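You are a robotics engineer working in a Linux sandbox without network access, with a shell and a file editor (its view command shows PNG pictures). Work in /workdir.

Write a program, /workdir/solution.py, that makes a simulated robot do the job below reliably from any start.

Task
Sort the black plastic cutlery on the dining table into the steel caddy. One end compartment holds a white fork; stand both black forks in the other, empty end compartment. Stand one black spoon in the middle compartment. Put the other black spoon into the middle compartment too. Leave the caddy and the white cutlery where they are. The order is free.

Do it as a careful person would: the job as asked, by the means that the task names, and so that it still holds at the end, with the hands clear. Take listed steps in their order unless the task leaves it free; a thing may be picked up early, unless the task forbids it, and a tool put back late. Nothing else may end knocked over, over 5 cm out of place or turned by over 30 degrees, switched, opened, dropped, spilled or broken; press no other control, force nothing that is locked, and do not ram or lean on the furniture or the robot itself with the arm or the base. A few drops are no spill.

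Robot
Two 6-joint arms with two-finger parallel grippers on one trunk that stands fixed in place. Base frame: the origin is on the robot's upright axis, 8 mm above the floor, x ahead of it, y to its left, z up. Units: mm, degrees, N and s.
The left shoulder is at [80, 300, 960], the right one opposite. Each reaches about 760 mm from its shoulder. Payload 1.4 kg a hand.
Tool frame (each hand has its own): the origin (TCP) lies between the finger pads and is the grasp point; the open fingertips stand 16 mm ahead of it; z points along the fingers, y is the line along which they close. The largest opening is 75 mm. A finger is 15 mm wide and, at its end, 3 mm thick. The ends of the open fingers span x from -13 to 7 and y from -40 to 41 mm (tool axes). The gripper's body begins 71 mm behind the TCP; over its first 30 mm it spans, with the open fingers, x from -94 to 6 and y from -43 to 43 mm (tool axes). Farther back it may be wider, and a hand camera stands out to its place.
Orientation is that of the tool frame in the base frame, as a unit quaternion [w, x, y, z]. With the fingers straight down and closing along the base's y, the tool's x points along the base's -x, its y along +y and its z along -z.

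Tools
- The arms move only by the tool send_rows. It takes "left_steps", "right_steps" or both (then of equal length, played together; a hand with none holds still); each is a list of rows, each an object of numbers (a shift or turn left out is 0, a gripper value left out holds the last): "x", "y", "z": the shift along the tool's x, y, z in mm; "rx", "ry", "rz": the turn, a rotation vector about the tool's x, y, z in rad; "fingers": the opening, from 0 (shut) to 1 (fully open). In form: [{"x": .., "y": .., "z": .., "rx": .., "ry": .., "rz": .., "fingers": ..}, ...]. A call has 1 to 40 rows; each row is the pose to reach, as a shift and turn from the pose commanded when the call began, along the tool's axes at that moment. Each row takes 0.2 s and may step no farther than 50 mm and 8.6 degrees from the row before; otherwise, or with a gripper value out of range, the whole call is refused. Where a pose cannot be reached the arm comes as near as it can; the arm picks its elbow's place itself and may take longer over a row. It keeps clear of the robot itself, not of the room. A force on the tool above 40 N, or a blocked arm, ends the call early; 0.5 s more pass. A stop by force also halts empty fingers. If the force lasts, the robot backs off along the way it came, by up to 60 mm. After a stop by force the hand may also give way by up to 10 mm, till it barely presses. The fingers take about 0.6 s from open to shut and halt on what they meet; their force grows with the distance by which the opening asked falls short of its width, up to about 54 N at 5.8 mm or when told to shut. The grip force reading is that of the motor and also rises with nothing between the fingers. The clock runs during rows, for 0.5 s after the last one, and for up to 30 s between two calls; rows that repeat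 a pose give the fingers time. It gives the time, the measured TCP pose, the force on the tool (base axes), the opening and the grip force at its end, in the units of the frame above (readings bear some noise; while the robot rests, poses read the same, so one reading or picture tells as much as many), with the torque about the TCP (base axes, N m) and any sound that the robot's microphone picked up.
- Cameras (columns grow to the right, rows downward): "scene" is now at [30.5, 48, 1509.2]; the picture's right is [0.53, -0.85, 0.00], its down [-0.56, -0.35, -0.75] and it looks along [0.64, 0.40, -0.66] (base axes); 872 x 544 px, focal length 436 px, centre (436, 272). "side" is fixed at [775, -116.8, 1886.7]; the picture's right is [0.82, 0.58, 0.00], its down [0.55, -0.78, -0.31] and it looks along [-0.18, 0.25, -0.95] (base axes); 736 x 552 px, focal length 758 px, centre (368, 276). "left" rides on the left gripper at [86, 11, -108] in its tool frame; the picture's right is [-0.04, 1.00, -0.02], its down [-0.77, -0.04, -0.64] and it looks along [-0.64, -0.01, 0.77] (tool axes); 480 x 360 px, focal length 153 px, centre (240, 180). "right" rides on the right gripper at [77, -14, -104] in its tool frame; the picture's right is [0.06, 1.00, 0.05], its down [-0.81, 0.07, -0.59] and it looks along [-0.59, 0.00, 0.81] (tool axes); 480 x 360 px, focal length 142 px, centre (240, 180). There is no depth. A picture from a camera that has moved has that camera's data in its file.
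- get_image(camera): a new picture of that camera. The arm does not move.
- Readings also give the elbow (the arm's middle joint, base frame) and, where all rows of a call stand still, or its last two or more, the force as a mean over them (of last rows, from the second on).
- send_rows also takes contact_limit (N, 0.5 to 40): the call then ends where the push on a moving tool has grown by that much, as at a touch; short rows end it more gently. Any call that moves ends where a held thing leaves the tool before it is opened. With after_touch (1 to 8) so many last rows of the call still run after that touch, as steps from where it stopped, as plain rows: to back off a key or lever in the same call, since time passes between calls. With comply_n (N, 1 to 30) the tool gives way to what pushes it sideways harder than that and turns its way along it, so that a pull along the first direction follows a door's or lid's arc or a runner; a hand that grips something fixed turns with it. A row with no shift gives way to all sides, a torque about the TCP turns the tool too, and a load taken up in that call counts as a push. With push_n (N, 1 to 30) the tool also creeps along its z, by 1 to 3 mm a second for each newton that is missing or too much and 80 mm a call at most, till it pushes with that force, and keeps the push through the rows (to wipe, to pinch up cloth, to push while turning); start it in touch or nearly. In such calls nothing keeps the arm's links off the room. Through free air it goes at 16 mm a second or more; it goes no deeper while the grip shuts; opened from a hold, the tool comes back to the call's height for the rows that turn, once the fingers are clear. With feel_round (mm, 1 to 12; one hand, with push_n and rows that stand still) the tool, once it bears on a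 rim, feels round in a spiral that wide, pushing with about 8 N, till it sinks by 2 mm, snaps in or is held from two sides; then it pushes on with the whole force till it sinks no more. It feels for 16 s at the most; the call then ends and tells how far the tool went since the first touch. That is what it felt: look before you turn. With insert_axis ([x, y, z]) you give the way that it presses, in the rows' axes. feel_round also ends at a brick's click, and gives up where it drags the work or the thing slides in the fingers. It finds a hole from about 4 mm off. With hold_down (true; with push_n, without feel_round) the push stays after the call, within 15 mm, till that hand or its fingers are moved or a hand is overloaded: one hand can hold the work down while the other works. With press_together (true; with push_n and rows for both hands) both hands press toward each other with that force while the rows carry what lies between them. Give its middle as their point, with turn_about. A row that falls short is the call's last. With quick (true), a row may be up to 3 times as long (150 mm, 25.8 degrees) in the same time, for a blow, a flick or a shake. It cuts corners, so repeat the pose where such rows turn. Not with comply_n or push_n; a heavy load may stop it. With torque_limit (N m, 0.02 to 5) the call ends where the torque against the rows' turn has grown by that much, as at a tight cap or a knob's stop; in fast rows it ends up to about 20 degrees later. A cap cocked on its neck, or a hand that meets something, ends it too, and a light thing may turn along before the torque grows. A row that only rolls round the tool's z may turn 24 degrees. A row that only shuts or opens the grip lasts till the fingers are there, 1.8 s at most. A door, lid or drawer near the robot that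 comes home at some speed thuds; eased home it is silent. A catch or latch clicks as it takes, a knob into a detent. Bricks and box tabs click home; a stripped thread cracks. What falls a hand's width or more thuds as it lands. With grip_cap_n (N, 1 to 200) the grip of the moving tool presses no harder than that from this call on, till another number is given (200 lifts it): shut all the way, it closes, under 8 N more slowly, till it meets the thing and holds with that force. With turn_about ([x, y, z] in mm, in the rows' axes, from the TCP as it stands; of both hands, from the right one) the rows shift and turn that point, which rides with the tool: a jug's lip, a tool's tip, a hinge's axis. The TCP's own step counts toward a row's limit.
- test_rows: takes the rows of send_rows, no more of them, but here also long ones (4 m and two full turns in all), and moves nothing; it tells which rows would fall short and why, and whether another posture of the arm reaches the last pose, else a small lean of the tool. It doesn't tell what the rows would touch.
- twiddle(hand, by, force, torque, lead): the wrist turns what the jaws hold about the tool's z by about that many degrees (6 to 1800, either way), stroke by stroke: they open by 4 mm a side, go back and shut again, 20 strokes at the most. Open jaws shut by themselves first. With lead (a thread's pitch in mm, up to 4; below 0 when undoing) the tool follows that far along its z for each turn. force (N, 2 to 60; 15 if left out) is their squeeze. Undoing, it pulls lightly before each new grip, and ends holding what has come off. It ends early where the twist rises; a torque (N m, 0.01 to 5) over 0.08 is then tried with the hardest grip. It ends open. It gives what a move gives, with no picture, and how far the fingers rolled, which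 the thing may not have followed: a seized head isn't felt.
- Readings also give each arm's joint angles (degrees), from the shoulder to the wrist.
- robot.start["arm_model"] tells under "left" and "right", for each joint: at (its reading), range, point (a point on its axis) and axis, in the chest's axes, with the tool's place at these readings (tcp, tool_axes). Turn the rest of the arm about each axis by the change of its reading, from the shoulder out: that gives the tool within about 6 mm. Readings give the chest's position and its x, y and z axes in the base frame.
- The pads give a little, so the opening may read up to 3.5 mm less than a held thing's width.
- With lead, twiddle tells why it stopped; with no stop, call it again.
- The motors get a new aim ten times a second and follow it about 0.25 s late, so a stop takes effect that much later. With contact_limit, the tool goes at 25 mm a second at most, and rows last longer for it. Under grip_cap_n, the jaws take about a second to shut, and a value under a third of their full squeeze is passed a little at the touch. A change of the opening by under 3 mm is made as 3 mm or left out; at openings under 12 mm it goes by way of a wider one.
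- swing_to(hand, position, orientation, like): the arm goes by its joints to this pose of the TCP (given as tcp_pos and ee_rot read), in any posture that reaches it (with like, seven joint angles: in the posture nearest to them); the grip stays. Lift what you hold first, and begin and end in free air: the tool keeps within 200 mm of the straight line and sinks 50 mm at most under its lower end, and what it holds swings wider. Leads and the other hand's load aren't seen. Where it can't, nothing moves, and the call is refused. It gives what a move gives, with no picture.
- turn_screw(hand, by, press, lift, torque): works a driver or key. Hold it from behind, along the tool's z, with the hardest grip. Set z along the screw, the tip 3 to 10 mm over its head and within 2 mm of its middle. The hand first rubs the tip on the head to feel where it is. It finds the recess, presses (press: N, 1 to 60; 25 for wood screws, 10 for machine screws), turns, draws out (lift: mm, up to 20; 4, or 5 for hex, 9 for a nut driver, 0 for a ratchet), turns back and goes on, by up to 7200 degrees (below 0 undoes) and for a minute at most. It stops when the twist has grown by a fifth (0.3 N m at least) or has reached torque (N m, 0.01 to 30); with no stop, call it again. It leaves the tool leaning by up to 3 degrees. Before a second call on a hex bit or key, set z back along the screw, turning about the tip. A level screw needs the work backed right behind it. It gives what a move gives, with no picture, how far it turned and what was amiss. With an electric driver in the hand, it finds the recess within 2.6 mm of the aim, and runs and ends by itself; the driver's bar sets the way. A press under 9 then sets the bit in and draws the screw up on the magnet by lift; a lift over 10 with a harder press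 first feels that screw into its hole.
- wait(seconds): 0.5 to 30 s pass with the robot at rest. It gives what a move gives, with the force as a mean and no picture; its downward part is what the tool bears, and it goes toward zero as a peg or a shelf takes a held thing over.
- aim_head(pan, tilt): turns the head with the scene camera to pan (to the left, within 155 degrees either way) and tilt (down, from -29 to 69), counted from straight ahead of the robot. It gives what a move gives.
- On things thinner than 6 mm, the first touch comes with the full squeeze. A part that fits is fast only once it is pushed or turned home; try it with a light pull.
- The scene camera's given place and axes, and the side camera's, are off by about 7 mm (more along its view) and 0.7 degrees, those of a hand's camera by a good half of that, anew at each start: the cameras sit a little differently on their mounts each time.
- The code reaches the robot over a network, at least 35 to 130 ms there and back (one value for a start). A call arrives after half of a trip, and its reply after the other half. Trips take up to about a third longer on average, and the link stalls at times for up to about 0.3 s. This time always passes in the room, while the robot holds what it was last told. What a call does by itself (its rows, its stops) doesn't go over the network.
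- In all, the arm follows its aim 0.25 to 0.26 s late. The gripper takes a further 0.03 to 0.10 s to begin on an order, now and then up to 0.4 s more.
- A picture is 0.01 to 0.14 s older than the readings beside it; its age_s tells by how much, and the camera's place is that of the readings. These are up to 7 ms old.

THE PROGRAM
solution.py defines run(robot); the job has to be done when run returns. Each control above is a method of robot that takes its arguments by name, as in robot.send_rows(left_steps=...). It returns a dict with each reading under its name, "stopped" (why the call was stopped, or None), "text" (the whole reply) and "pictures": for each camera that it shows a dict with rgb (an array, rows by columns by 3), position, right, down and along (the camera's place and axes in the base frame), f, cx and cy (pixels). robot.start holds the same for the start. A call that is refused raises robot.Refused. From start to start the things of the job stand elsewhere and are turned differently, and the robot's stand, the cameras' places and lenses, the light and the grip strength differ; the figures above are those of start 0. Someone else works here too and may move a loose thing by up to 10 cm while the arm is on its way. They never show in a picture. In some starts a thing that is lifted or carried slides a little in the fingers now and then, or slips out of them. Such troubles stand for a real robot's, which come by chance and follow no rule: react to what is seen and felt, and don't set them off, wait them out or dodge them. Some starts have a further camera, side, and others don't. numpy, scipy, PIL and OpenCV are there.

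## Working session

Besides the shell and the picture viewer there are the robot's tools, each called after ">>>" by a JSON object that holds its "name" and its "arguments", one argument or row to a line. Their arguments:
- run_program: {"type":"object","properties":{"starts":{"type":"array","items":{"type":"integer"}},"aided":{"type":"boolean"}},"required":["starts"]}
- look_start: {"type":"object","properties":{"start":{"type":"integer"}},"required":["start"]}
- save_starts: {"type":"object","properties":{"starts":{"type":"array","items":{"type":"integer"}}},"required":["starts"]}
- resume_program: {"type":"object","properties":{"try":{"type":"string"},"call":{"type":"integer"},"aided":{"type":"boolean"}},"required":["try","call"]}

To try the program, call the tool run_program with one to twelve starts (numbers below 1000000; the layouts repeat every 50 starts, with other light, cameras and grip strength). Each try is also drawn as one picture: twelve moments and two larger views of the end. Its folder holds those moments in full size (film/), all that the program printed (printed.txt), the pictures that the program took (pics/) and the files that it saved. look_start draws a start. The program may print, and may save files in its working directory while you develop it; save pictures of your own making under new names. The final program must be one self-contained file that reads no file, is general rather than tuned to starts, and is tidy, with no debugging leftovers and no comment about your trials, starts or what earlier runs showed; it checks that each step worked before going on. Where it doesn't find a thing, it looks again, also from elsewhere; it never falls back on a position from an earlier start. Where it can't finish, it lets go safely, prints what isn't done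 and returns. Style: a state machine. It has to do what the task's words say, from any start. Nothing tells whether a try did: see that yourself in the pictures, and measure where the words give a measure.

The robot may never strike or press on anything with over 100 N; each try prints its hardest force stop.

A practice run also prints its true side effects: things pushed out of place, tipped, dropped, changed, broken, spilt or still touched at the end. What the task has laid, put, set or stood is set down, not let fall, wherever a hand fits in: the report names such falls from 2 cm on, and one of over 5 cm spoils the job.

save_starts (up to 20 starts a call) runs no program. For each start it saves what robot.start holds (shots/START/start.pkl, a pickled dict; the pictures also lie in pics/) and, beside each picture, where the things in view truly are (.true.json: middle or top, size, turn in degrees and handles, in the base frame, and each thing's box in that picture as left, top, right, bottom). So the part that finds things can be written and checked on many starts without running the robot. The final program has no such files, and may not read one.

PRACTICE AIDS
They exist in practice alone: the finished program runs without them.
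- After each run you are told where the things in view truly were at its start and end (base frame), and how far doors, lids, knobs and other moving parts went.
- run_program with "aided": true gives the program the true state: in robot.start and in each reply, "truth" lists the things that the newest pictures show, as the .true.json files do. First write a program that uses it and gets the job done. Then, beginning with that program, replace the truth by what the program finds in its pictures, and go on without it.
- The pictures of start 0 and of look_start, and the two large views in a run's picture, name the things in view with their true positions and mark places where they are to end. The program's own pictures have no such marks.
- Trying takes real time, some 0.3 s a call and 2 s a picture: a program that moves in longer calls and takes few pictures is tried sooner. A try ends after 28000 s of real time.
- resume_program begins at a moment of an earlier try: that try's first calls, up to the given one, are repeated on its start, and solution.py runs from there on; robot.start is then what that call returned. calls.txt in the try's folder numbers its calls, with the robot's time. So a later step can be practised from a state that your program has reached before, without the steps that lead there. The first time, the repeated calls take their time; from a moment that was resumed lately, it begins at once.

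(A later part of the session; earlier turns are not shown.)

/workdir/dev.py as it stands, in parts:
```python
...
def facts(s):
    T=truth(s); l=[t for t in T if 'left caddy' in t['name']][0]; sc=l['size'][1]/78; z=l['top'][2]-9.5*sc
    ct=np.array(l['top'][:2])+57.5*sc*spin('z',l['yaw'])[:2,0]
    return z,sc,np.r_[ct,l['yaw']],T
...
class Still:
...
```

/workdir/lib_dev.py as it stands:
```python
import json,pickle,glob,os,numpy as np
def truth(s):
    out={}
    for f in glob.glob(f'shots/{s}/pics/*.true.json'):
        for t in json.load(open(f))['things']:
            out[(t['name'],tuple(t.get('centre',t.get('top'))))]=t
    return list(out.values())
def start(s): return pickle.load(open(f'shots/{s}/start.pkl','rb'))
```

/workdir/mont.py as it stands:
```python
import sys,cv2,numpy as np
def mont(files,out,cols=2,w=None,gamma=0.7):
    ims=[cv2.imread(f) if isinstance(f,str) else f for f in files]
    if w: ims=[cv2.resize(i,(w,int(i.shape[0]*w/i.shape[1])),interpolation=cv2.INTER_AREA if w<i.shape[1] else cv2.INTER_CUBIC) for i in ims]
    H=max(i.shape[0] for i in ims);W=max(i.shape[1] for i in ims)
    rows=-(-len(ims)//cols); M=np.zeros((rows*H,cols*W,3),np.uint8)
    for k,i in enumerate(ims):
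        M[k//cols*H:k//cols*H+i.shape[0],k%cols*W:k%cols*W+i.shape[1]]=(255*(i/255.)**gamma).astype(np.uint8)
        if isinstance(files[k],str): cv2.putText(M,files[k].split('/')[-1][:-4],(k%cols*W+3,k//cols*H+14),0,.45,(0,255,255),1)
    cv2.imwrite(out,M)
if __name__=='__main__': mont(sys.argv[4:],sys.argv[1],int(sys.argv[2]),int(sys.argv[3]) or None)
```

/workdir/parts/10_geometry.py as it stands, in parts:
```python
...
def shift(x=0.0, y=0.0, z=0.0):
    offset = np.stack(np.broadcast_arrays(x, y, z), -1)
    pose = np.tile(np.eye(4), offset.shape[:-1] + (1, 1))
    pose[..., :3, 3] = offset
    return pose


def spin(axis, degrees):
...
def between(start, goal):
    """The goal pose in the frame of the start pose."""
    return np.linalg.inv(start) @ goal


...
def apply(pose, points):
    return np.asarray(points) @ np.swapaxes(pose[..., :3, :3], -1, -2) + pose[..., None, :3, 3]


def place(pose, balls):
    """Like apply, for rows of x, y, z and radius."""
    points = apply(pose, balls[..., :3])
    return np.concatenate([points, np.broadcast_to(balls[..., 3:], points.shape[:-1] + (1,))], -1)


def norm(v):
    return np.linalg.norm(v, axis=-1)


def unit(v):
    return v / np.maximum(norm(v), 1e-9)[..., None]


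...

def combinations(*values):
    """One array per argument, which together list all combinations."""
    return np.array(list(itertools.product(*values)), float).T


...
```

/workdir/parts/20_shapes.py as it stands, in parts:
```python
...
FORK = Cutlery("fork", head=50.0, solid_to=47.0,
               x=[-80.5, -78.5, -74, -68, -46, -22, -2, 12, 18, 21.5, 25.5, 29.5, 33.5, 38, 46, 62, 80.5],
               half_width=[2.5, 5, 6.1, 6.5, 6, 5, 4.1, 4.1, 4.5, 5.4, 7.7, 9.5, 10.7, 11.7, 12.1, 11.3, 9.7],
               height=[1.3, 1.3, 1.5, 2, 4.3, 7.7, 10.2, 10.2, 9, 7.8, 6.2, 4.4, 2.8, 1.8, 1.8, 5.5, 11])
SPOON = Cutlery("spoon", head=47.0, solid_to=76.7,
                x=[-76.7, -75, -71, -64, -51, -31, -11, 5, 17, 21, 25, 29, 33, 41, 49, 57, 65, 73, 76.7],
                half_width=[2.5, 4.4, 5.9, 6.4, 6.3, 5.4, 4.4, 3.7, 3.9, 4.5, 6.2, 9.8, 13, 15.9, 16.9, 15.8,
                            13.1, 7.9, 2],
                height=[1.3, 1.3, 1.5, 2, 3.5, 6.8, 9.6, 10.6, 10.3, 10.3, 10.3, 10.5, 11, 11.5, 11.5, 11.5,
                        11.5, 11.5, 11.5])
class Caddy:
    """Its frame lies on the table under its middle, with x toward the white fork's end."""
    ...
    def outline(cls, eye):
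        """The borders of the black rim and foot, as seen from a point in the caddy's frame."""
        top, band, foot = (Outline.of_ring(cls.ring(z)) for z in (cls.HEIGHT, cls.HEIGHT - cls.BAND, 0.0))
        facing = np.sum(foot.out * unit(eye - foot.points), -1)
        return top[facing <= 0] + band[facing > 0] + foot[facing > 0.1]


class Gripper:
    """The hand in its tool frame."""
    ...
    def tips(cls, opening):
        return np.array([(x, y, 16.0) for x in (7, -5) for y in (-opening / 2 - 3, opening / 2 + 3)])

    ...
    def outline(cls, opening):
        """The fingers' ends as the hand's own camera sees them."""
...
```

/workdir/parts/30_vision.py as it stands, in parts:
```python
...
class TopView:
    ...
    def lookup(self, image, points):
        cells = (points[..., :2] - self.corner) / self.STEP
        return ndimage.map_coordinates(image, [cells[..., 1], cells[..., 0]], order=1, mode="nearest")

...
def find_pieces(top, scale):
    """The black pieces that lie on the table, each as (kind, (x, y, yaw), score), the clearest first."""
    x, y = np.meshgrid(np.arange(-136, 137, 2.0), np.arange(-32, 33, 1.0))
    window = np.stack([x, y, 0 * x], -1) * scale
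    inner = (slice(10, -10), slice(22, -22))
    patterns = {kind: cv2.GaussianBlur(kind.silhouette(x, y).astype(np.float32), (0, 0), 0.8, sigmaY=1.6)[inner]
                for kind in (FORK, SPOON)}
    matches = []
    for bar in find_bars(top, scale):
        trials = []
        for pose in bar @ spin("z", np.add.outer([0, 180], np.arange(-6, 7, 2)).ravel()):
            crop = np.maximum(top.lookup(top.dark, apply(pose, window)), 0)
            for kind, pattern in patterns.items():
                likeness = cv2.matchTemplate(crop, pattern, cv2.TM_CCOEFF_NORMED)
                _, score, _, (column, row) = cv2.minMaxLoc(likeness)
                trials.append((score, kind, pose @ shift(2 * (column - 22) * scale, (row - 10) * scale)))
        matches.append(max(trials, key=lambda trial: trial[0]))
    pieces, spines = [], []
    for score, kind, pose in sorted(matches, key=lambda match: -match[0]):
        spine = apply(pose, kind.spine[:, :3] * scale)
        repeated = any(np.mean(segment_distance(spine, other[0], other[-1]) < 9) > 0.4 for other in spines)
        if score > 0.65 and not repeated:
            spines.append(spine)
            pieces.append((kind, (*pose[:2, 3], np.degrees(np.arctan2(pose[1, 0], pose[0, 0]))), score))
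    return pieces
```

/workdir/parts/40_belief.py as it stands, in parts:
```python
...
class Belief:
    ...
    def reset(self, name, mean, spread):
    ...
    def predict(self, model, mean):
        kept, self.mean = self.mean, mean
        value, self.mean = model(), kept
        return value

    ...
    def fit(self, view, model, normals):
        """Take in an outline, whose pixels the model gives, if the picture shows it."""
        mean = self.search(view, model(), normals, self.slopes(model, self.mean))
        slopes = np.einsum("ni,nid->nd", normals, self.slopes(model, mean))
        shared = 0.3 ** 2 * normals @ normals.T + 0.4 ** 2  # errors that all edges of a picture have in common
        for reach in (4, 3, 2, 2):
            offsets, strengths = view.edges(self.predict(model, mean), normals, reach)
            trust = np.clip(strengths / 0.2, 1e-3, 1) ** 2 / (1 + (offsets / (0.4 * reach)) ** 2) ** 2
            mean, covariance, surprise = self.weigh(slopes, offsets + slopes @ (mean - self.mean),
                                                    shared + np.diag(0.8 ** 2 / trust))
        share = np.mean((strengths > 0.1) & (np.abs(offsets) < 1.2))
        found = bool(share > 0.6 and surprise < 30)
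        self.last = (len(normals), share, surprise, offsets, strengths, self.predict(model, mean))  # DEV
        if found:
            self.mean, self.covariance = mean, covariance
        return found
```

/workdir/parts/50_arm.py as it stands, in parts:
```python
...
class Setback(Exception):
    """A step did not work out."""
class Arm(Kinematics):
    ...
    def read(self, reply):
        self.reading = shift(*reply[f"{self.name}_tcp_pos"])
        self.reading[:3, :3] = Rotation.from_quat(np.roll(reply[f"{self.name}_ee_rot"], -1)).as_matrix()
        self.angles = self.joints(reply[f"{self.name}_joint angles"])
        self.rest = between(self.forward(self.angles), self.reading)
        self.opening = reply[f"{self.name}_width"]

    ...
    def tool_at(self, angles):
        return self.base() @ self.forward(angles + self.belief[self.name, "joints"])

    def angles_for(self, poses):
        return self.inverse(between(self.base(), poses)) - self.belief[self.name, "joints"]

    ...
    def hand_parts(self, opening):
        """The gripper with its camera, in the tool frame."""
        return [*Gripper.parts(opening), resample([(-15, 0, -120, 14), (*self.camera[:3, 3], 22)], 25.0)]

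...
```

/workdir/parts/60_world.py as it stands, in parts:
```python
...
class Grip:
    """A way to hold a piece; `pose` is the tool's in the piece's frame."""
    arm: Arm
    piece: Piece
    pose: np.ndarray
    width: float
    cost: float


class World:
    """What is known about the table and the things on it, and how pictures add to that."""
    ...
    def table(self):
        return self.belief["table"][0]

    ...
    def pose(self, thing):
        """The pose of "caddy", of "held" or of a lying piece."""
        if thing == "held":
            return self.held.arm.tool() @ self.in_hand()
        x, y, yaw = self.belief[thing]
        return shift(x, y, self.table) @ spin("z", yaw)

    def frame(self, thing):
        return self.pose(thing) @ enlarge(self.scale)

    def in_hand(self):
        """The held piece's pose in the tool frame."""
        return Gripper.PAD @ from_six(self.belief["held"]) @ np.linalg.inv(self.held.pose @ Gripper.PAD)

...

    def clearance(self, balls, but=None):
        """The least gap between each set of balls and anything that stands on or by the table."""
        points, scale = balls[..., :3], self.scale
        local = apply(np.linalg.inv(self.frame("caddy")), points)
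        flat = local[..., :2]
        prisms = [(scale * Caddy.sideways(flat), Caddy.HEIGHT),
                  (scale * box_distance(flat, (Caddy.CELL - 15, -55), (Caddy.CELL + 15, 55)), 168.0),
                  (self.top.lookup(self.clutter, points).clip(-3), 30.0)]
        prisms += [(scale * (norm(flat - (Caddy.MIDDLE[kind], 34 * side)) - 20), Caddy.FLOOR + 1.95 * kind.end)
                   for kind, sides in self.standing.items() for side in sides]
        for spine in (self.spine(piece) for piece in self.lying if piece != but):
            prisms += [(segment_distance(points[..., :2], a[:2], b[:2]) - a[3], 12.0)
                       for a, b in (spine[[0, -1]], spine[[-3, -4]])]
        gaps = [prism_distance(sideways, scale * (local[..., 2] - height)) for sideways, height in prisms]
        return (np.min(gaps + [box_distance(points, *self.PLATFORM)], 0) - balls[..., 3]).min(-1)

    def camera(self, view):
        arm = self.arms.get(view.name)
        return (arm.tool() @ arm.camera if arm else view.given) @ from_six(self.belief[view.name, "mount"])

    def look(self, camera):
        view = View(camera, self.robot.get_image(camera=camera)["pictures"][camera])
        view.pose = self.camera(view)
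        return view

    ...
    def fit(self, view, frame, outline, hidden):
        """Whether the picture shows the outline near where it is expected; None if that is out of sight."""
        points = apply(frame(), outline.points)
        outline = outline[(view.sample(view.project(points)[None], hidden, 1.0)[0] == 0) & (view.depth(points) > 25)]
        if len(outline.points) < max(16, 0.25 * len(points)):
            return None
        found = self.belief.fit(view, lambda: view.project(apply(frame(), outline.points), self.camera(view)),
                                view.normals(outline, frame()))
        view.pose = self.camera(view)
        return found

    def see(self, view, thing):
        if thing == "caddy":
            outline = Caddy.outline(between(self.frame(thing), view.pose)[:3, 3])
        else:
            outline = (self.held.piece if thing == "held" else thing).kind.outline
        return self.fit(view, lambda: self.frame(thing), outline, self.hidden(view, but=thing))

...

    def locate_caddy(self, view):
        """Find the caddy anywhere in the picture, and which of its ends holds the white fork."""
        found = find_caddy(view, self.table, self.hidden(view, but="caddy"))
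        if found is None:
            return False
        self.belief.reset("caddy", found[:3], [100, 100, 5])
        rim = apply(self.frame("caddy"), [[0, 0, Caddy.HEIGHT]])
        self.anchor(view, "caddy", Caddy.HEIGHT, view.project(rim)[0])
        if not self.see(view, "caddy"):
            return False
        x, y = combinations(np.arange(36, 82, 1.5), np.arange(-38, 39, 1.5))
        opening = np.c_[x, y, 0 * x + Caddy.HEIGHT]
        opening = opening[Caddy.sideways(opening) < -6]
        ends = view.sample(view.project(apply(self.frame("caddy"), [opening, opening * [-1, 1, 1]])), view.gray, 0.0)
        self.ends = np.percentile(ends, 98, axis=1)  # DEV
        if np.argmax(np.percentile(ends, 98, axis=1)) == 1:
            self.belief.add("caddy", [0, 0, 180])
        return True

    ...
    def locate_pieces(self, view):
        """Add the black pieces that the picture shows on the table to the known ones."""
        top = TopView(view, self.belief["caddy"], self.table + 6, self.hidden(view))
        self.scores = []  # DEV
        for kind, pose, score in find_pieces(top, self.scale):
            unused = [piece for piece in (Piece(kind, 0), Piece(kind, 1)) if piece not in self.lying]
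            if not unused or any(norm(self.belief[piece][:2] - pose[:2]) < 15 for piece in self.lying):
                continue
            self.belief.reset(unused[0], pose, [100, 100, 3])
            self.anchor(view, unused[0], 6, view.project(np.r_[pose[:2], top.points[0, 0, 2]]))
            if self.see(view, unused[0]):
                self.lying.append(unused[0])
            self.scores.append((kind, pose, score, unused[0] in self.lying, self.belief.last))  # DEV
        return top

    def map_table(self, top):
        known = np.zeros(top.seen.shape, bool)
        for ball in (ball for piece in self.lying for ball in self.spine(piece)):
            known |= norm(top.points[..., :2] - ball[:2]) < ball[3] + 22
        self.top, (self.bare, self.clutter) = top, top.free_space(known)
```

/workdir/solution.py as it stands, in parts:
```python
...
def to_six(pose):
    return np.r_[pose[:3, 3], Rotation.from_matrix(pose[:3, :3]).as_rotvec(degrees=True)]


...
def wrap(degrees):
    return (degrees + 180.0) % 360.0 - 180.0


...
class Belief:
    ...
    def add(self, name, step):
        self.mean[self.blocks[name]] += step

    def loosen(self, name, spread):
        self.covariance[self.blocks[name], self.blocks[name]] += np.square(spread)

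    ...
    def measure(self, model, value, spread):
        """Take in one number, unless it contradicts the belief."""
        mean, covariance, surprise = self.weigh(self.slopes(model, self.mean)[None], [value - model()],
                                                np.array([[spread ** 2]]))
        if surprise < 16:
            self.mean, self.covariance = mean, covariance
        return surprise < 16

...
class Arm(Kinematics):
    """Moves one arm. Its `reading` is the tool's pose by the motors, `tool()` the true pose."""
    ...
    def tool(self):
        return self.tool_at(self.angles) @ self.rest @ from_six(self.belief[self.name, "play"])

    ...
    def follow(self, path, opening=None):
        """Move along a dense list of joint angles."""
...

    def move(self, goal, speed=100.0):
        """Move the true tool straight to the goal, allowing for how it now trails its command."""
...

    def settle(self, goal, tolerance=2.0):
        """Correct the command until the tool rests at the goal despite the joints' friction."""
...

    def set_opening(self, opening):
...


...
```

```bash
cd /workdir && python3 - <<'EOF'
p='parts/40_belief.py'; s=open(p).read()
s=s.replace('''"""Take in an outline, whose pixels the model gives, if the picture shows it."""''','''"""Take in an outline, whose pixels the model gives; returns the share of it that was found, or 0."""''')
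i=s.index('        found = bool(')
s=s[:i]+'''        self.last = (len(normals), share, surprise, offsets, strengths, self.predict(model, mean))  # DEV
        if share < 0.6 or surprise > 30:
            return 0.0
        self.mean, self.covariance = mean, covariance
        return share


'''
open(p,'w').write(s)
p='parts/60_world.py'; s=open(p).read()
s=s.replace('"""Whether the picture shows the outline near where it is expected; None if that is out of sight."""','"""How well the picture shows the outline near where it is expected; None if that is out of sight."""')
s=s.replace("            if self.see(view, unused[0]):\n","            if score + (self.see(view, unused[0]) or 0) > 1.5:\n")
s=s.replace('''    width: float
    cost: float
''','''    width: float
''')
open(p,'w').write(s)
EOF
cat > parts/70_planner.py <<'EOF'
# ---------------------------------------------------------------- planning

def shortfall(value, wanted):
    """A cost that is 0 from the wanted value on, and 10 at zero."""
    return 10.0 * np.maximum(1.0 - value / wanted, 0.0) ** 2


class Planner:
    """Chooses poses and paths that an arm can reach and that keep clear of everything."""
    SPARE = 18.0  # how much wider than a piece the fingers open to take it
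    RELEASE = 10.0  # and to let it go
    HOVER = 18.0

    def __init__(self, world):
        self.world = world

    def load(self, arm, opening=None):
        """The hand and what it holds, as balls in the tool frame."""
        world, parts = self.world, arm.hand_parts(arm.opening if opening is None else opening)
        if world.held and world.held.arm is arm:
            parts.append(place(world.in_hand(), world.held.piece.kind.spine * world.scale))
        return np.vstack(parts)

    def strain(self, arm, poses, balls, gap, but=None):
        """The cost of each run of tool poses: it grows near joint limits and obstacles."""
        slack = arm.slack(arm.angles_for(poses)).min(-1)
        cost, reached = np.full(slack.shape, np.inf), slack > 1.0
        if reached.any():
            clearance = self.world.clearance(place(poses[reached], balls), but).min(-1)
            cost[reached] = shortfall(slack[reached], 12.0) + shortfall(clearance, gap)
        return cost

    def route(self, arm, goal):
        """Joint angles on the way to the goal's, with the shoulder raised as far as needed."""
        share, lifts = np.linspace(0, 1, 41)[:, None], np.array([0, 3, 6, 10, 15, 22, 30, 40])
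        paths = arm.angles + share * (goal - arm.angles) + np.zeros((len(lifts), 1, 1))
        paths[..., 1] -= lifts[:, None] * np.sin(np.pi * share.T) ** 0.7
        paths[..., 1] = np.maximum(paths[..., 1], min(arm.angles[1], goal[1], -25.0))
        balls = place(arm.tool_at(paths), self.load(arm))
        gap = np.minimum(self.world.clearance(balls), (balls[..., 2] - balls[..., 3]).min(-1) - self.world.table)
        return paths[np.argmin(shortfall(gap, 45.0).sum(1) + 0.2 * lifts)]

    def lifted(self, arm, pose, height):
        """A pose that high over this one, drawn back or tipped outward where the joints need it."""
        back, tip = combinations([0, 0.25, 0.5, 0.8], [0, 0.1, 0.2, 0.3])
        radial = shift(*pose[:3, 3]) @ spin("z", bearing(pose[:3, 3] - arm.root))
        poses = radial @ shift(-back * height, 0, height) @ spin("y", -tip * height) @ between(radial, pose)
        return poses[np.argmin(self.strain(arm, poses[:, None], self.load(arm), 25.0) + 2 * back + 5 * tip)]

    def lookout(self, arm, target, pitches):
        """Joint angles at which the hand's camera sees the target beside the fingers."""
        pitch, turn, aside, distance = combinations(pitches, [-20, 0, 20], [-0.35, 0.35], [270, 330, 400, 500, 650])
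        poses = spin("z", bearing(target - arm.root) + turn) @ spin("y", 90 + pitch)
        offset = arm.camera[:3, 3] + distance[:, None] * unit(np.c_[0 * aside - 0.15, aside, 0 * aside + 1])
        poses = shift(*target) @ poses @ shift(*-offset.T)
        cost = self.strain(arm, poses[:, None], self.load(arm), 70.0) * 3 + 0.03 * distance + 0.02 * np.abs(turn)
        if not np.isfinite(cost.min()):
            raise Setback(f"the {arm.name} hand cannot look there")
        return arm.angles_for(poses[np.argmin(cost)])

    def grips(self, kind, x, turn, tilt, roll):
        """Tool poses in a piece's frame with the fingertips on the table, and what they cost."""
        _, half_width, height = kind.side(x) * self.world.scale
        turn, tilt, roll = combinations(turn, tilt, roll)
        poses = (shift(x * self.world.scale) @ spin("x", roll) @ spin("z", turn) @ spin("y", 180 + tilt)
                 @ np.linalg.inv(Gripper.PAD))
        poses[:, 2, 3] -= apply(poses, Gripper.tips(2 * half_width))[..., 2].min(1)
        skew = 2 * half_width * np.sin(np.radians(np.abs(roll))) / height
        return poses[skew < 0.8], 2 * half_width, (8 * skew + 0.1 * np.abs(roll))[skew < 0.8], tilt[skew < 0.8]

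    def grasp_strain(self, arm, piece, poses, width):
        poses = np.stack([poses, shift(z=self.HOVER) @ poses], -3)
        return self.strain(arm, poses, np.vstack(arm.hand_parts(width + self.SPARE)), 12.0, but=piece)

    def standing(self, arm, kind, grip, width):
        """The best way down into the caddy with this grip: its cost, its tool poses and the side leaned to."""
        world, scale, middle = self.world, self.world.scale, Caddy.MIDDLE[kind]
        taken = world.standing[kind]
        toward = unit(between(world.frame("caddy"), shift(*arm.root))[:2, 3] - (middle, 0))
        side, turn, lean, slant = combinations([-taken[-1]] if taken else [1, -1], np.arange(-75, 76, 15),
                                               [-7, -2, 3], [0, 7, 14])[..., None]
        depth = Caddy.HEIGHT - Caddy.FLOOR
        rise = np.array([depth + 45, depth + 8, depth - 25, depth - 55, 28, 6])
        pieces = (shift(middle * scale, 0, (Caddy.FLOOR + rise) * scale) @ spin("y", lean) @ spin("x", -10 * side)
                  @ spin("z", bearing(-toward) + turn) @ spin("y", -90 - slant * rise / depth)
                  @ shift(kind.end * scale, 0, -4))
        tools = world.pose("caddy") @ pieces @ grip
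        border = apply(pieces, kind.outline.points * scale) / scale
        room = np.where(border[..., 2] < Caddy.HEIGHT, Caddy.room(border, middle), np.inf).min((1, 2))
        cost = (self.strain(arm, tools, np.vstack(arm.hand_parts(width + self.RELEASE)), 12.0) + shortfall(room, 8.0)
                + (0.03 * np.abs(turn) + 0.1 * slant - 0.1 * lean + 20 * side * toward[1] * (not taken))[:, 0])
        best = np.argmin(cost)
        return cost[best] + 20 * abs(toward[1]) * (not taken), tools[best], side[best, 0]

    def head_grips(self, arm, kind):
        """Grips by which a piece can be stood in the caddy."""
        poses, width, cost, tilt = self.grips(kind, kind.head, [0], [4, 10, 15, 20], [-14, -9, -4, 0, 4, 9, 14])
        for angle in np.unique(tilt):
            level = poses[tilt == angle][np.argmin(cost[tilt == angle])]
            cost[tilt == angle] += self.standing(arm, kind, level, width)[0] + 0.1 * (20 - angle)
        return poses[np.isfinite(cost)], width, cost[np.isfinite(cost)]

    def spots(self, piece):
        """Poses in which a piece could lie on bare table within reach."""
        world = self.world
        centres = world.top.points[::13, ::13][world.bare[::13, ::13] > 25]
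        centres = centres[np.min([norm((centres - arm.root)[:, :2]) for arm in world.arms.values()], 0) < 640]
        poses = (shift(*centres[:, :2].T, world.table)[:, None] @ spin("z", np.arange(0, 360, 15))).reshape(-1, 4, 4)
        spines = place(poses, piece.kind.spine * world.scale)
        gap = np.minimum((world.top.lookup(world.bare, spines) - spines[..., 3]).min(-1),
                         world.clearance(spines, but=piece))
        return poses[gap > 15], shortfall(gap[gap > 15], 60.0)

    def direct(self, piece, finals):
        """Options to take a piece by its head as it lies, each as (cost, grip, None)."""
        for arm, (poses, width, cost) in finals.items():
            cost = cost + self.grasp_strain(arm, piece, self.world.pose(piece) @ poses, width)
            yield from ((c, Grip(arm, piece, pose, width), None) for c, pose in zip(cost, poses))

    def detours(self, piece, finals):
        """Options to lay a piece where it is easier to take, each as (cost, grip, new pose)."""
        spots, crowding = self.spots(piece)
        values = [np.full(len(spots), np.inf)]
        for arm, (poses, width, cost) in finals.items():
            for k in np.argsort(cost)[:8]:
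                slack = arm.slack(arm.angles_for(shift(z=self.HOVER) @ spots @ poses[k]))
                away = np.abs(norm(spots[:, :2, 3] - arm.root[:2]) - 430)
                values.append(cost[k] + np.where(slack > 4, shortfall(slack, 25.0), 40 + 0.1 * away))
        values = np.min(values, 0) + crowding + 0.01 * norm(spots[:, :2, 3] - self.world.belief[piece][:2])
        for arm, x in itertools.product(self.world.arms.values(), (5.0, -30.0, piece.kind.head)):
            poses, width, cost, tilt = self.grips(piece.kind, x, [0, 180], [-45, -35, -22, -10, 0, 10, 22],
                                                  [-35, -25, -12, 0, 12, 25, 35])
            cost += 0.15 * np.abs(tilt) + 0.08 * abs(x)
            cost += self.grasp_strain(arm, piece, self.world.pose(piece) @ poses, width)
            for k in (k for k in np.argsort(cost)[:8] if np.isfinite(cost[k])):
                slack = arm.slack(arm.angles_for(shift(z=self.HOVER) @ spots @ poses[k]))
                best = np.argsort(values + np.where(slack > 2, shortfall(slack, 12.0), np.inf))[:12]
                total = cost[k] + values[best] + self.grasp_strain(arm, piece, spots[best] @ poses[k], width)
                yield from ((c, Grip(arm, piece, poses[k], width), spot) for c, spot in zip(total, spots[best]))

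    def choose(self, kind):
        """The cheapest next move for the pieces of one kind, as (cost, grip, new pose or None)."""
        finals = {arm: self.head_grips(arm, kind) for arm in self.world.arms.values()}
        pieces = [piece for piece in self.world.lying if piece.kind is kind]
        options = [(np.inf, None, None)] + [option for piece in pieces for option in self.direct(piece, finals)]
        ideal = min(np.min(cost, initial=np.inf) for _, _, cost in finals.values())
        if min(cost for cost, _, _ in options) > ideal + 12:
            options += [(cost + 12, grip, spot) for piece in pieces for cost, grip, spot in self.detours(piece, finals)]
        return min(options, key=lambda option: option[0])


EOF
python3 - <<'EOF'
p='/workdir/parts/10_geometry.py'; s=open(p).read()
s=s.replace('''def combinations(''','''def bearing(v):
    return np.degrees(np.arctan2(v[1], v[0]))


def combinations(''')
open(p,'w').write(s)
p='/workdir/parts/30_vision.py'; s=open(p).read()
s=s.replace("np.degrees(np.arctan2(pose[1, 0], pose[0, 0]))","bearing(pose[:, 0])")
open(p,'w').write(s)
EOF
cat >> dev.py <<'EOF'
def blacks(s):
    z,sc,c,T=facts(s); C=shift(*c[:2])@spin('z',c[2]); P=[t for t in T if 'plastic' in t['name'] and t['tilt']<30]
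    pile=[t for t in T if 'plastic' in t['name'] and t['tilt']>150]; m=np.mean([t['centre'] for t in pile],0)
    return [t for t in P if t['tilt']<2 and norm(np.array(t['centre'])-m)>0],m
def true_world(s):
    d=start(s); z,sc,c,T=facts(s); w=World(Still(d)); v=w.look('scene')
    w.belief.reset('table',[z,sc],[.5,.002]); w.belief.reset('caddy',c,[.5,.5,.5]); w.see(v,'caddy')
    return w,v
EOF
cat > tmp/t_lay.py <<'EOF'
exec(open('dev.py').read())
for s in (0,4,7,13):
    z,sc,c,T=facts(s); P,m=blacks(s)
    print(s,[(t['name'][8],int(norm(np.array(t['centre'])-m)/sc),t['yaw']) for t in P],[t['yaw'] for t in T if t.get('tilt',0)>150])
EOF
python3 tmp/t_lay.py
```

```text
0 [] []
4 [('f', 295, -105.0), ('f', 333, -139.0), ('s', 496, -41.0), ('s', 525, 133.0), ('f', 52, 86.0), ('f', 37, 83.0), ('s', 84, 96.0), ('f', 34, 94.0)] [89.0, 62.0, 71.0]
7 [('f', 160, 31.0), ('f', 238, -89.0), ('s', 493, -45.0), ('s', 533, -90.0), ('f', 30, 98.0), ('f', 27, 95.0), ('f', 61, 106.0)] [101.0, 73.0]
13 [('f', 250, -68.0), ('f', 274, 134.0), ('s', 447, -155.0), ('s', 465, -136.0), ('f', 32, 44.0), ('f', 29, 40.0), ('s', 93, 54.0)] [47.0, 19.0]
numpy/_core/fromnumeric.py:3860: RuntimeWarning: Mean of empty slice.
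  return _methods._mean(a, axis=axis, dtype=dtype,
numpy/_core/_methods.py:144: RuntimeWarning: invalid value encountered in scalar divide
  ret = ret.dtype.type(ret / rcount)
```

```bash
cd /workdir && cat > tmp/t_plan.py <<'EOF'
exec(open('dev.py').read())
for s in ([int(a) for a in sys.argv[1:]] or range(30)):
    w,v=true_world(s); top=w.locate_pieces(v); w.map_table(top); P=Planner(w); o=[]; t0=time.time()
    for kind in (SPOON,FORK):
        for _ in range(6):
            if not any(p.kind is kind for p in w.lying): break
            c,g,spot=P.choose(kind)
            if g is None or not np.isfinite(c): o.append('NONE'); break
            if spot is None:
                c2,path,side=P.standing(g.arm,kind,g.pose,g.width); w.standing[kind].append(side); w.lying.remove(g.piece)
                o.append(f'{kind.name[0]}{g.arm.name[0].upper()}:{c:.0f}({c2:.0f} a{np.degrees(np.arcsin(-g.pose[0,2])):.0f})')
            else:
                w.belief.reset(g.piece,[*spot[:2,3],bearing(spot[:,0])],[1,1,1]); o.append(f'[{kind.name[0]}{g.arm.name[0].upper()}:{c:.0f}]')
    print(s,*o,f'{time.time()-t0:.0f}s',flush=True)
EOF
timeout 550 python3 tmp/t_plan.py 0 2 3 4 5 6 7 8 9 15 16 20 29
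```

```text
0 [sL:47] sL:10(8 a4) [fL:20] fL:1(1 a20) [fL:32] fL:2(0 a4) 2s
2 [sL:29] sL:9(7 a4) fL:1(0 a10) [fR:24] fL:1(-0 a10) 2s
3 sR:6(4 a4) NONE fR:0(0 a20) fR:3(-0 a4) 3s
4 sR:5(4 a10) [sL:19] sR:6(5 a15) fR:-0(-0 a20) fL:3(1 a4) 6s
5 [sL:45] sL:20(19 a4) [fL:26] fL:2(1 a10) [fL:31] fL:6(0 a10) 3s
6 sL:5(4 a15) sL:6(6 a20) fR:1(-0 a15) fR:8(1 a20) 6s
7 sL:5(5 a20) sL:9(8 a4) fR:5(-0 a20) [fR:13] fR:1(1 a20) 6s
8 sL:16(5 a20) [sL:20] sL:5(4 a10) fR:5(-0 a20) [fR:13] fR:0(0 a20) 8s
9 sL:5(5 a20) [sL:24] sL:6(6 a15) fR:0(-0 a15) [fR:13] fR:1(1 a20) 8s
15 sL:9(8 a4) sL:11(10 a20) [fR:17] fR:3(1 a4) [fL:18] fL:1(1 a20) 4s
16 sR:15(4 a20) [sR:18] sR:5(5 a20) [fR:14] fR:-0(-0 a20) [fR:13] fR:0(0 a20) 6s
20 sL:8(7 a4) [sL:41] sL:11(7 a4) [fL:16] fL:1(1 a20) [fL:25] fL:1(1 a20) 3s
29 sL:19(9 a4) [fL:24] fL:1(1 a15) [fL:23] fL:1(1 a20) 3s
```

```bash
cd /workdir && ls parts && wc -l parts/* | tail -1 && cat > tmp/t3.py <<'EOF'
exec(open('dev.py').read())
for s in range(30):
    w,v=true_world(s); top=w.locate_pieces(v)
    far=[(p.kind.name[0],w.belief[p].round(),int(min(norm(w.belief[p][:2]-a.root[:2]) for a in w.arms.values()))) for p in w.lying]
    far=[f for f in far if f[2]>640]
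    if far: print(s,round(w.table),w.belief['caddy'].round(),far)
EOF
python3 tmp/t3.py
```

```text
10_geometry.py
20_shapes.py
30_vision.py
40_belief.py
50_arm.py
60_world.py
70_planner.py
  971 total
0 794 [819. 170.  -9.] [('f', array([663.,  -0., -30.]), 673), ('s', array([ 769.,  310., -164.]), 709)]
3 819 [ 713. -494.  -52.] [('s', array([ 774., -261.,  101.]), 714)]
13 785 [ 680. -522.  -34.] [('f', array([1221.,  -23.,    0.]), 1193), ('f', array([1211.,   40.,    3.]), 1180)]
20 805 [805. 130. -14.] [('f', array([ 662.,   27., -173.]), 660), ('s', array([730., 322., 168.]), 670)]
26 797 [ 777. -213.  -22.] [('s', array([674., -68.,   2.]), 656)]
```

```bash
cd /workdir && cat > parts/80_sorter.py <<'EOF'
# ---------------------------------------------------------------- the state machine

class Sorter:
    """Each state does one step, checks it and returns the next state; a Setback leads to `recover`."""
    PARK = np.array([0.0, -22.0, 72.0, 0.0, 0.0, 0.0])  # hands up, out of the head camera's way
    MOST_GRASPS, MOST_SETBACKS = 24, 16

    def __init__(self, robot):
        self.robot, self.world = robot, World(robot)
        self.planner = Planner(self.world)
        self.head = np.array(robot.start["head pan, tilt"])
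        self.calibrated = set()
        self.grip = self.spot = self.descent = self.side = None
        self.grasps = self.setbacks = self.misses = 0

    @property
    def arm(self):
        return self.grip.arm

    def run(self):
        state = self.raise_arms
        while state:
            try:
                state = self.step(state)  # DEV
                continue  # DEV
                state = state()
            except (Setback, self.robot.Refused) as trouble:
                print(f"{state.__name__}: {trouble}")
                self.setbacks += 1
                state = self.recover if self.setbacks < self.MOST_SETBACKS + 4 else self.report

    def raise_arms(self):
        for arm in self.world.arms.values():
            raised = arm.angles - [0, 25, 0, 0, 0, 0]
            arm.follow(np.vstack([np.linspace(arm.angles, raised, 10), np.linspace(raised, self.PARK, 30)]))
        return self.survey

    def survey(self):
        world = self.world
        world.lying, world.top = [], None
        for view in self.viewpoints():
            if world.top is None and not world.locate_caddy(view):
                continue
            top = world.locate_pieces(view)
            world.map_table(world.top or top)
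            if all(world.missing(kind) <= 0 for kind in world.standing):
                break
        return self.choose if world.lying else self.report

    def choose(self):
        if self.grasps >= self.MOST_GRASPS or self.setbacks >= self.MOST_SETBACKS:
            return self.report
        caddy = self.world.frame("caddy")
        far_first = sorted(Caddy.MIDDLE, key=lambda kind: -norm((caddy @ shift(Caddy.MIDDLE[kind]))[:2, 3]))
        for limit, kind in itertools.product((80.0, np.inf), far_first):
            cost, grip, self.spot = self.planner.choose(kind)
            if cost < limit:
                self.grip = grip
                self.cost = cost  # DEV
                return self.approach if self.arm in self.calibrated else self.calibrate
        return self.report

    def calibrate(self):
        """Learn the arm's errors and the table's height from two more views of the caddy."""
        for pitches in ([40, 50], [60, 70, 80]):
            self.look_at_caddy(pitches)
        self.calibrated.add(self.arm)
        return self.choose

    def approach(self):
        world, arm, piece = self.world, self.arm, self.grip.piece
        self.grasps += 1
        for height in (110, 45):
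            above = self.planner.lifted(arm, world.pose(piece) @ self.grip.pose, height)
            self.travel(arm, arm.angles_for(above), self.grip.width + Planner.SPARE + 0.2 * (height - 45))
            self.look_at_piece()
        return self.grasp

    def grasp(self):
        world, arm, grip = self.world, self.arm, self.grip
        arm.settle(shift(z=Planner.HOVER) @ world.pose(grip.piece) @ grip.pose, 3.0)
        self.look_at_piece()
        if self.touch_down(world.pose(grip.piece) @ grip.pose, 7.0):
            world.belief.measure(lambda: apply(arm.tool(), Gripper.tips(arm.opening))[:, 2].min() - world.table, 0, 1.2)
        arm.set_opening(0.0)
        world.take(grip)
        self.misses = 0
        return self.lift

    def lift(self):
        self.feel_piece()
        self.withdraw(self.arm)
        self.check_held(self.world.look(self.arm.name))
        return self.carry if self.spot is None else self.lay_down

    def lay_down(self):
        world, arm = self.world, self.arm
        goal = shift(z=world.table - self.spot[2, 3]) @ self.spot @ self.grip.pose
        self.travel(arm, arm.angles_for(self.planner.lifted(arm, goal, 50)))
        self.feel_piece()
        arm.settle(shift(z=Planner.HOVER) @ goal, 4.0)
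        self.touch_down(goal, 20.0)
        self.let_go()
        return self.retire

    def carry(self):
        self.check_held(self.look_at_caddy([40, 50, 60]))
        self.plan_descent()
        self.travel(self.arm, self.arm.angles_for(self.descent[0]))
        return self.aim

    def aim(self):
        self.feel_piece()
        view = self.world.look("scene")
        if self.world.see(view, "caddy") == 0:
            raise Setback("the caddy is not where it was")
        self.world.see_held(self.world.look(self.arm.name))
        self.world.see(view, "held")
        self.plan_descent()
        self.arm.move(self.descent[0])
        self.arm.settle(self.descent[1], 3.0)
        return self.lower

    def lower(self):
        arm = self.arm
        for goal in (*self.descent[2:], self.descent[-1]):
            arm.move(goal, speed=40.0)
            self.feel_piece()
            if arm.tool()[2, 3] > goal[2, 3] + 12:
                raise Setback("the piece does not go down")
        return self.release

    def release(self):
        self.let_go()
        self.world.standing[self.grip.piece.kind].append(self.side)
        self.arm.move(shift(z=15) @ self.arm.tool() @ shift(z=-35), speed=40.0)
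        return self.retire

    def retire(self):
        for arm in self.world.arms.values():
            if not self.parked(arm):
                self.withdraw(arm)
                self.travel(arm, self.PARK)
        return self.survey

    def recover(self):
        world = self.world
        if world.top is None:
            return self.raise_arms
        if world.held and self.arm.opening < 1.5:
            self.let_go()
        if not world.held:
            return self.retire
        self.misses += 1
        if self.arm.tool()[2, 3] < world.table + 35:
            self.let_go()
            return self.retire
        self.pull_out()
        if self.spot is None and self.misses < 3 and self.setbacks < self.MOST_SETBACKS:
            return self.carry
        self.spot = self.planner.resting_place(self.grip)
        return self.lay_down

    def report(self):
        for kind, sides in self.world.standing.items():
            if len(sides) < 2:
                print(f"Not done: {2 - len(sides)} black {kind.name}(s) not in the caddy.")

    # -- steps that several states share

    def viewpoints(self):
        """Pictures of the table: first from the head, then from other directions and from the hands."""
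        yield self.world.look("scene")
        for turn in ((20, 0), (-20, 0), (0, -12), (0, 12), (0, 0)):
            pan, tilt = np.clip(self.head + turn, (-150, -25), (150, 68)).tolist()
            self.robot.aim_head(pan=pan, tilt=tilt)
            self.world.belief.loosen(("scene", "mount"), [1, 1, 1, 0.2, 0.2, 0.2])
            yield self.world.look("scene")
        if self.world.top is None:
            return
        for arm, aside in itertools.product(self.world.arms.values(), (120, -120)):
            target = (self.world.pose("caddy") @ shift(y=aside))[:3, 3]
            self.travel(arm, self.planner.lookout(arm, target, [60, 75, 90]))
            view = self.world.look(arm.name)
            self.world.see(view, "caddy")
            yield view

    def parked(self, arm):
        return np.abs(arm.angles - self.PARK).max() < 8

    def travel(self, arm, angles, opening=None):
        """Swing one arm to these joint angles, with the other one out of the way."""
        if arm.slack(angles) < -5:
            raise Setback("that is out of reach")
        for other in self.world.arms.values():
            if other is not arm and not self.parked(other):
                other.follow(self.planner.route(other, self.PARK))
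        arm.follow(self.planner.route(arm, angles), opening)

    def withdraw(self, arm):
        arm.move(shift(z=25) @ arm.tool(), speed=50.0)
        arm.move(self.planner.lifted(arm, arm.tool(), 40), speed=70.0)

    def pull_out(self):
        """If the held piece is in the caddy, take it back up the way it came."""
        for goal in [] if self.descent is None else self.descent[::-1]:
            offset = goal[:3, 3] - self.arm.tool()[:3, 3]
            if offset[2] > 0 and norm(offset[:2]) < 40:
                self.arm.move(goal, speed=50.0)

    def touch_down(self, goal, window):
        """Lower the tool until it stalls within the window above the goal; False if it meets nothing."""
        arm, step = self.arm, 3.5
        give = arm.give(arm.angles)
        patience, heights = int(np.clip(round(give), 2, 3)), []
        for _ in range(24):
            heights.append(arm.tool()[2, 3] - goal[2, 3])
            if heights[-1] < -6:
                return False
            if len(heights) > patience and heights[-1 - patience] - heights[-1] < 0.25 * patience * step:
                if heights[-1] < window:
                    return True
                if arm.reading[2, 3] - arm.command[2, 3] > 5 + 7 * give:
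                    break
            arm.move(shift(z=heights[-1] - step) @ goal)
        raise Setback("something is in the way of the fingers")

    def let_go(self):
        self.arm.set_opening(max(self.arm.opening, self.grip.width) + Planner.RELEASE)
        self.world.held = self.descent = None

    def look_at_caddy(self, pitches):
        world, arm = self.world, self.arm
        self.travel(arm, self.planner.lookout(arm, (world.frame("caddy") @ shift(z=90))[:3, 3], pitches))
        view = world.look(arm.name)
        if not world.held:
            world.see_fingers(view)
        if not world.locate_caddy(view):
            raise Setback("the hand does not see the caddy")
        for piece in world.lying:
            world.see(view, piece)
        return view

    def look_at_piece(self):
        view = self.world.look(self.arm.name)
        self.world.see_fingers(view)
        self.world.belief.loosen(self.grip.piece, [1.0, 1.0, 0.5])
        if not self.world.see(view, self.grip.piece):
            raise Setback(f"the {self.grip.piece.kind.name} is not where it was")

    def feel_piece(self):
        if self.arm.opening < 1.5 or (self.spot is None and self.arm.opening < 0.5 * self.grip.width):
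            raise Setback(f"the fingers have no hold of the {self.grip.piece.kind.name}")

    def check_held(self, view):
        self.feel_piece()
        if self.spot is None and not self.world.see_held(view):
            raise Setback(f"the {self.grip.piece.kind.name} does not sit right in the fingers")

    def plan_descent(self):
        grip = np.linalg.inv(self.world.in_hand())
        cost, self.descent, self.side = self.planner.standing(self.arm, self.grip.piece.kind, grip, self.arm.opening)
        self.cost = cost  # DEV
        if cost > 80:
            raise Setback("the caddy cannot be reached with this grip")


def run(robot):
    Sorter(robot).run()
EOF
python3 - <<'EOF'
p='/workdir/parts/60_world.py'; s=open(p).read()
s=s.replace('''    def clearance(self''','''    def missing(self, kind):
        """How many of the two pieces of a kind are neither in the caddy nor seen on the table."""
        return 2 - len(self.standing[kind]) - sum(piece.kind is kind for piece in self.lying)

    def take(self, grip):
        self.lying.remove(grip.piece)
        self.held = grip
        self.belief.reset("held", 0.0, [3, 0.7, 2, 4, 3, 3])

    def clearance(self''')
s=s.replace('''    def locate_caddy(self, view):
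        """Find the caddy anywhere in the picture, and which of its ends holds the white fork."""
''','''    def see_held(self, view):
        """Follow the held piece, which may have slid a little or much in the fingers."""
        for slide in ([1.5, 0.2, 1, 1, 2, 1], [6, 0.5, 4, 5, 12, 4]):
            self.belief.loosen("held", slide)
            if self.see(view, "held"):
                return True
        return False

    def locate_caddy(self, view):
        """Find the caddy where it was, or else anywhere, and then also which end holds the white fork."""
        if "caddy" in self.belief.blocks and self.see(view, "caddy"):
            return True
''')
open(p,'w').write(s)
p='/workdir/parts/70_planner.py'; s=open(p).read()
s=s.replace('''    def direct(self''','''    def resting_place(self, grip):
        """The nearest good pose in which to lay down what the hand holds."""
        spots, cost = self.spots(grip.piece)
        cost += self.grasp_strain(grip.arm, grip.piece, spots @ grip.pose, grip.width)
        cost += 0.02 * norm(spots[:, :3, 3] - grip.arm.tool()[:3, 3])
        return spots[np.argmin(cost)] if np.isfinite(cost).any() else self.world.pose(grip.piece)

    def direct(self''')
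open(p,'w').write(s)
EOF
cat > parts/99_dev.py <<'EOF'


# ================================================================ development only
import os, pickle, time
np.set_printoptions(precision=1, suppress=True, linewidth=220)
_log = open("log.txt", "w"); os.makedirs("fit", exist_ok=True)
_S = dict(n=0, truth=None, t=0, img=None, view=None)
def dprint(*a): print(*a, file=_log, flush=True)
def _step(self, state):
    _S["sorter"] = self; t0 = time.process_time()
    dprint(f"== {state.__name__} t={_S['t']}")
    nxt = state(); w = self.world
    if state.__name__ == "survey" and w.top is not None:
        dprint("  table", round(w.table, 1), round(w.scale, 3), "caddy", w.belief["caddy"], [(p.kind.name, w.belief[p]) for p in w.lying],
               [(k.name[0], round(sc, 2), ok) for k, p, sc, ok, _ in w.scores])
        g = (np.clip(w.top.gray / np.percentile(w.top.gray, 99), 0, 1) * 255).astype(np.uint8); im = np.dstack([g] * 3)
        im[w.bare > 25, 0] //= 2; im[w.clutter < 0, 1] //= 3; im[~w.top.seen] //= 2
        cv2.imwrite(f"fit/{_S['n']:03d}_top.jpg", im[::-1])
    if state.__name__ == "choose" and self.grip:
        g = self.grip; pad = g.pose @ Gripper.PAD
        dprint(f"  cost {self.cost:.1f}", g.arm.name, g.piece.kind.name, w.belief[g.piece], "pad", pad[:3, 3], "z", 100 * pad[:3, 2], "x", round(pad[0, 0]),
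               "spot", None if self.spot is None else (self.spot[:2, 3], round(bearing(self.spot[:, 0]))), "q", g.arm.angles_for(w.pose(g.piece) @ g.pose),
               f"cpu {time.process_time() - t0:.1f}")
    if state.__name__ in ("carry", "aim"):
        dprint(f"  cost {self.cost:.1f} side {self.side} q", self.arm.angles_for(self.descent[0]), self.arm.angles_for(self.descent[-1]))
    return nxt
Sorter.step = _step
_send = Arm.send
def send(self, poses, opening=None):
    try: _send(self, poses, opening)
    finally:
        w = _S["sorter"].world; lag = to_six(self.reading @ np.linalg.inv(self.command)); x = ""
        if w.held and "caddy" in w.belief.blocks:
            x = "tip", apply(between(w.pose("caddy"), w.frame("held")), [[-w.held.piece.kind.end, 0, 1.3]])[0]
        dprint(f"    {_S['calls']} {self.name[0]} n{len(poses)} tool", self.tool()[:3, 3] - [0, 0, w.table], "lag", self.reading[:3, 3] - self.command[:3, 3],
               round(float(norm(lag[3:])), 1), "w", self.opening, *x, _S.pop("sound", ""))
Arm.send = send
_look = World.look
def look(self, camera):
    v = _look(self, camera); _S["n"] = v.n = _S["calls"]; v.truth = _S["truth"]
    g = np.clip(v.rgb / np.percentile(v.rgb, 98), 0, 1) ** .7
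    v.img = cv2.resize((g[..., ::-1] * 255).astype(np.uint8), None, fx=2, fy=2, interpolation=cv2.INTER_CUBIC)
    cv2.imwrite(f"fit/{v.n:03d}_{camera}.jpg", v.img)
    return v
World.look = look
def _note(self, view, label, r, extra=()):
    if r is None: return dprint(f"      {view.n} {view.name} {label}: out of sight")
    n, share, sur, off, st, px = self.belief.last
    for p, o, s in zip(px, off, st):
        if np.all(np.abs(p) < 5000):
            cv2.circle(view.img, tuple(int(x) for x in np.round(2 * p + .5)), 1, ((0, 255, 0) if r else (255, 200, 0)) if s > .1 and abs(o) < 1.2 else (0, 0, 255), -1)
    cv2.imwrite(f"fit/{view.n:03d}_{view.name}.jpg", view.img)
    dprint(f"      {view.n} {view.name} {label}: {'ok' if r else 'FAIL'} n{n} {share:.2f} sur {sur:.0f}", *extra)
_see = World.see
def see(self, view, thing):
    r = _see(self, view, thing); x = [self.belief[thing]]
    if thing != "held": x += [f"z {self.table:.1f} s {self.scale:.3f}"]
    if view.truth:
        P = self.frame(thing); c = apply(P, [[0, 0, 61 if thing == "caddy" else 6]])[0]
        T = [t for t in view.truth if "centre" in t]; t = min(T, key=lambda t: norm(c - t["centre"]))
        x += ["ERR", c - t["centre"], round(wrap(bearing(P[:, 0]) - t["yaw"]), 1), round(np.degrees(np.arccos(P[2, 2] / self.scale * .9999999)) - t["tilt"], 1)]
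    _note(self, view, thing if isinstance(thing, str) else thing.kind.name + str(thing.number), r, x)
    return r
World.see = see
_seef = World.see_fingers
def see_fingers(self, view):
    r = _seef(self, view); _note(self, view, "fingers", r, [self.belief[view.name, "mount"]]); return r
World.see_fingers = see_fingers
class _Robot:
    def __init__(self, r): self.r = r; self.start = r.start; self.Refused = r.Refused; _S["calls"] = 0
    def __getattr__(self, name):
        def call(**kw):
            _S["calls"] += 1; rep = getattr(self.r, name)(**kw)
            _S["t"] = rep.get("time_s", _S["t"]); _S["truth"] = rep.get("truth")
            odd = {k: v for k, v in rep.items() if k not in self.start or (k == "stopped" and v)}
            if odd and name == "send_rows": _S["sound"] = odd
            return rep
        return call
def run(robot):
    s = Sorter(_Robot(robot))
    try: s.run()
    finally: dprint("END cpu", round(time.process_time()), "grasps", s.grasps, "setbacks", s.setbacks)
EOF
cat > build.sh <<'EOF'
#!/bin/bash
# build.sh dev|final
cd /workdir
if [ "$1" = final ]; then cat parts/[1-8]*.py | grep -v '# DEV$' > solution.py; else cat parts/[1-9]*.py > solution.py; fi
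python3 -m py_compile solution.py && wc -l solution.py
EOF
chmod +x build.sh; bash build.sh dev
```

```text
1348 solution.py
```

>>> {"name": "run_program", "arguments": {
  "starts": [6],
  "aided": true
}}

```text
start 6: the program ran to its end; ended at 285 s after 186 calls; force stops 0; side effects: none; picture: runs/009_start6/film.png
truly, at the start (base frame, mm): plastic fork middle [473.0, -179.0, 734.0], turned -116.0 degrees; left caddy compartment top [506.0, -22.0, 738.0], turned -10.0 degrees; plastic fork middle [281.0, 7.0, 734.0], turned 87.0 degrees; plastic spoon middle [483.0, 137.0, 734.0], turned 62.0 degrees; middle caddy compartment top [563.0, -32.0, 738.0], turned -10.0 degrees; plastic spoon middle [371.0, 148.0, 734.0], turned 96.0 degrees; plastic fork middle [521.0, -298.0, 734.0], turned 87.0 degrees; plastic fork middle [540.0, -275.0, 732.0], turned 89.0 degrees; plastic fork middle [555.0, -272.0, 740.0], turned 61.0 degrees; plastic spoon middle [560.0, -306.0, 740.0], turned 62.0 degrees; plastic fork middle [568.0, -270.0, 734.0], turned 83.0 degrees; plastic spoon middle [598.0, -276.0, 738.0], turned 108.0 degrees; plastic fork middle [594.0, -333.0, 734.0], turned 94.0 degrees; plastic fork middle [618.0, -339.0, 738.0], turned 72.0 degrees; plastic spoon middle [614.0, -234.0, 734.0], turned 97.0 degrees; plastic fork middle [632.0, -325.0, 741.0], turned 45.0 degrees
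truly, at the end (base frame, mm): plastic fork middle [497.0, -39.0, 816.0], turned -94.0 degrees; left caddy compartment top [506.0, -9.0, 738.0], turned -6.0 degrees; plastic fork middle [524.0, 7.0, 815.0], turned 58.0 degrees; plastic spoon middle [563.0, 9.0, 811.0], turned 89.0 degrees; middle caddy compartment top [564.0, -15.0, 738.0], turned -6.0 degrees; plastic spoon middle [548.0, -15.0, 804.0], turned -89.0 degrees
```

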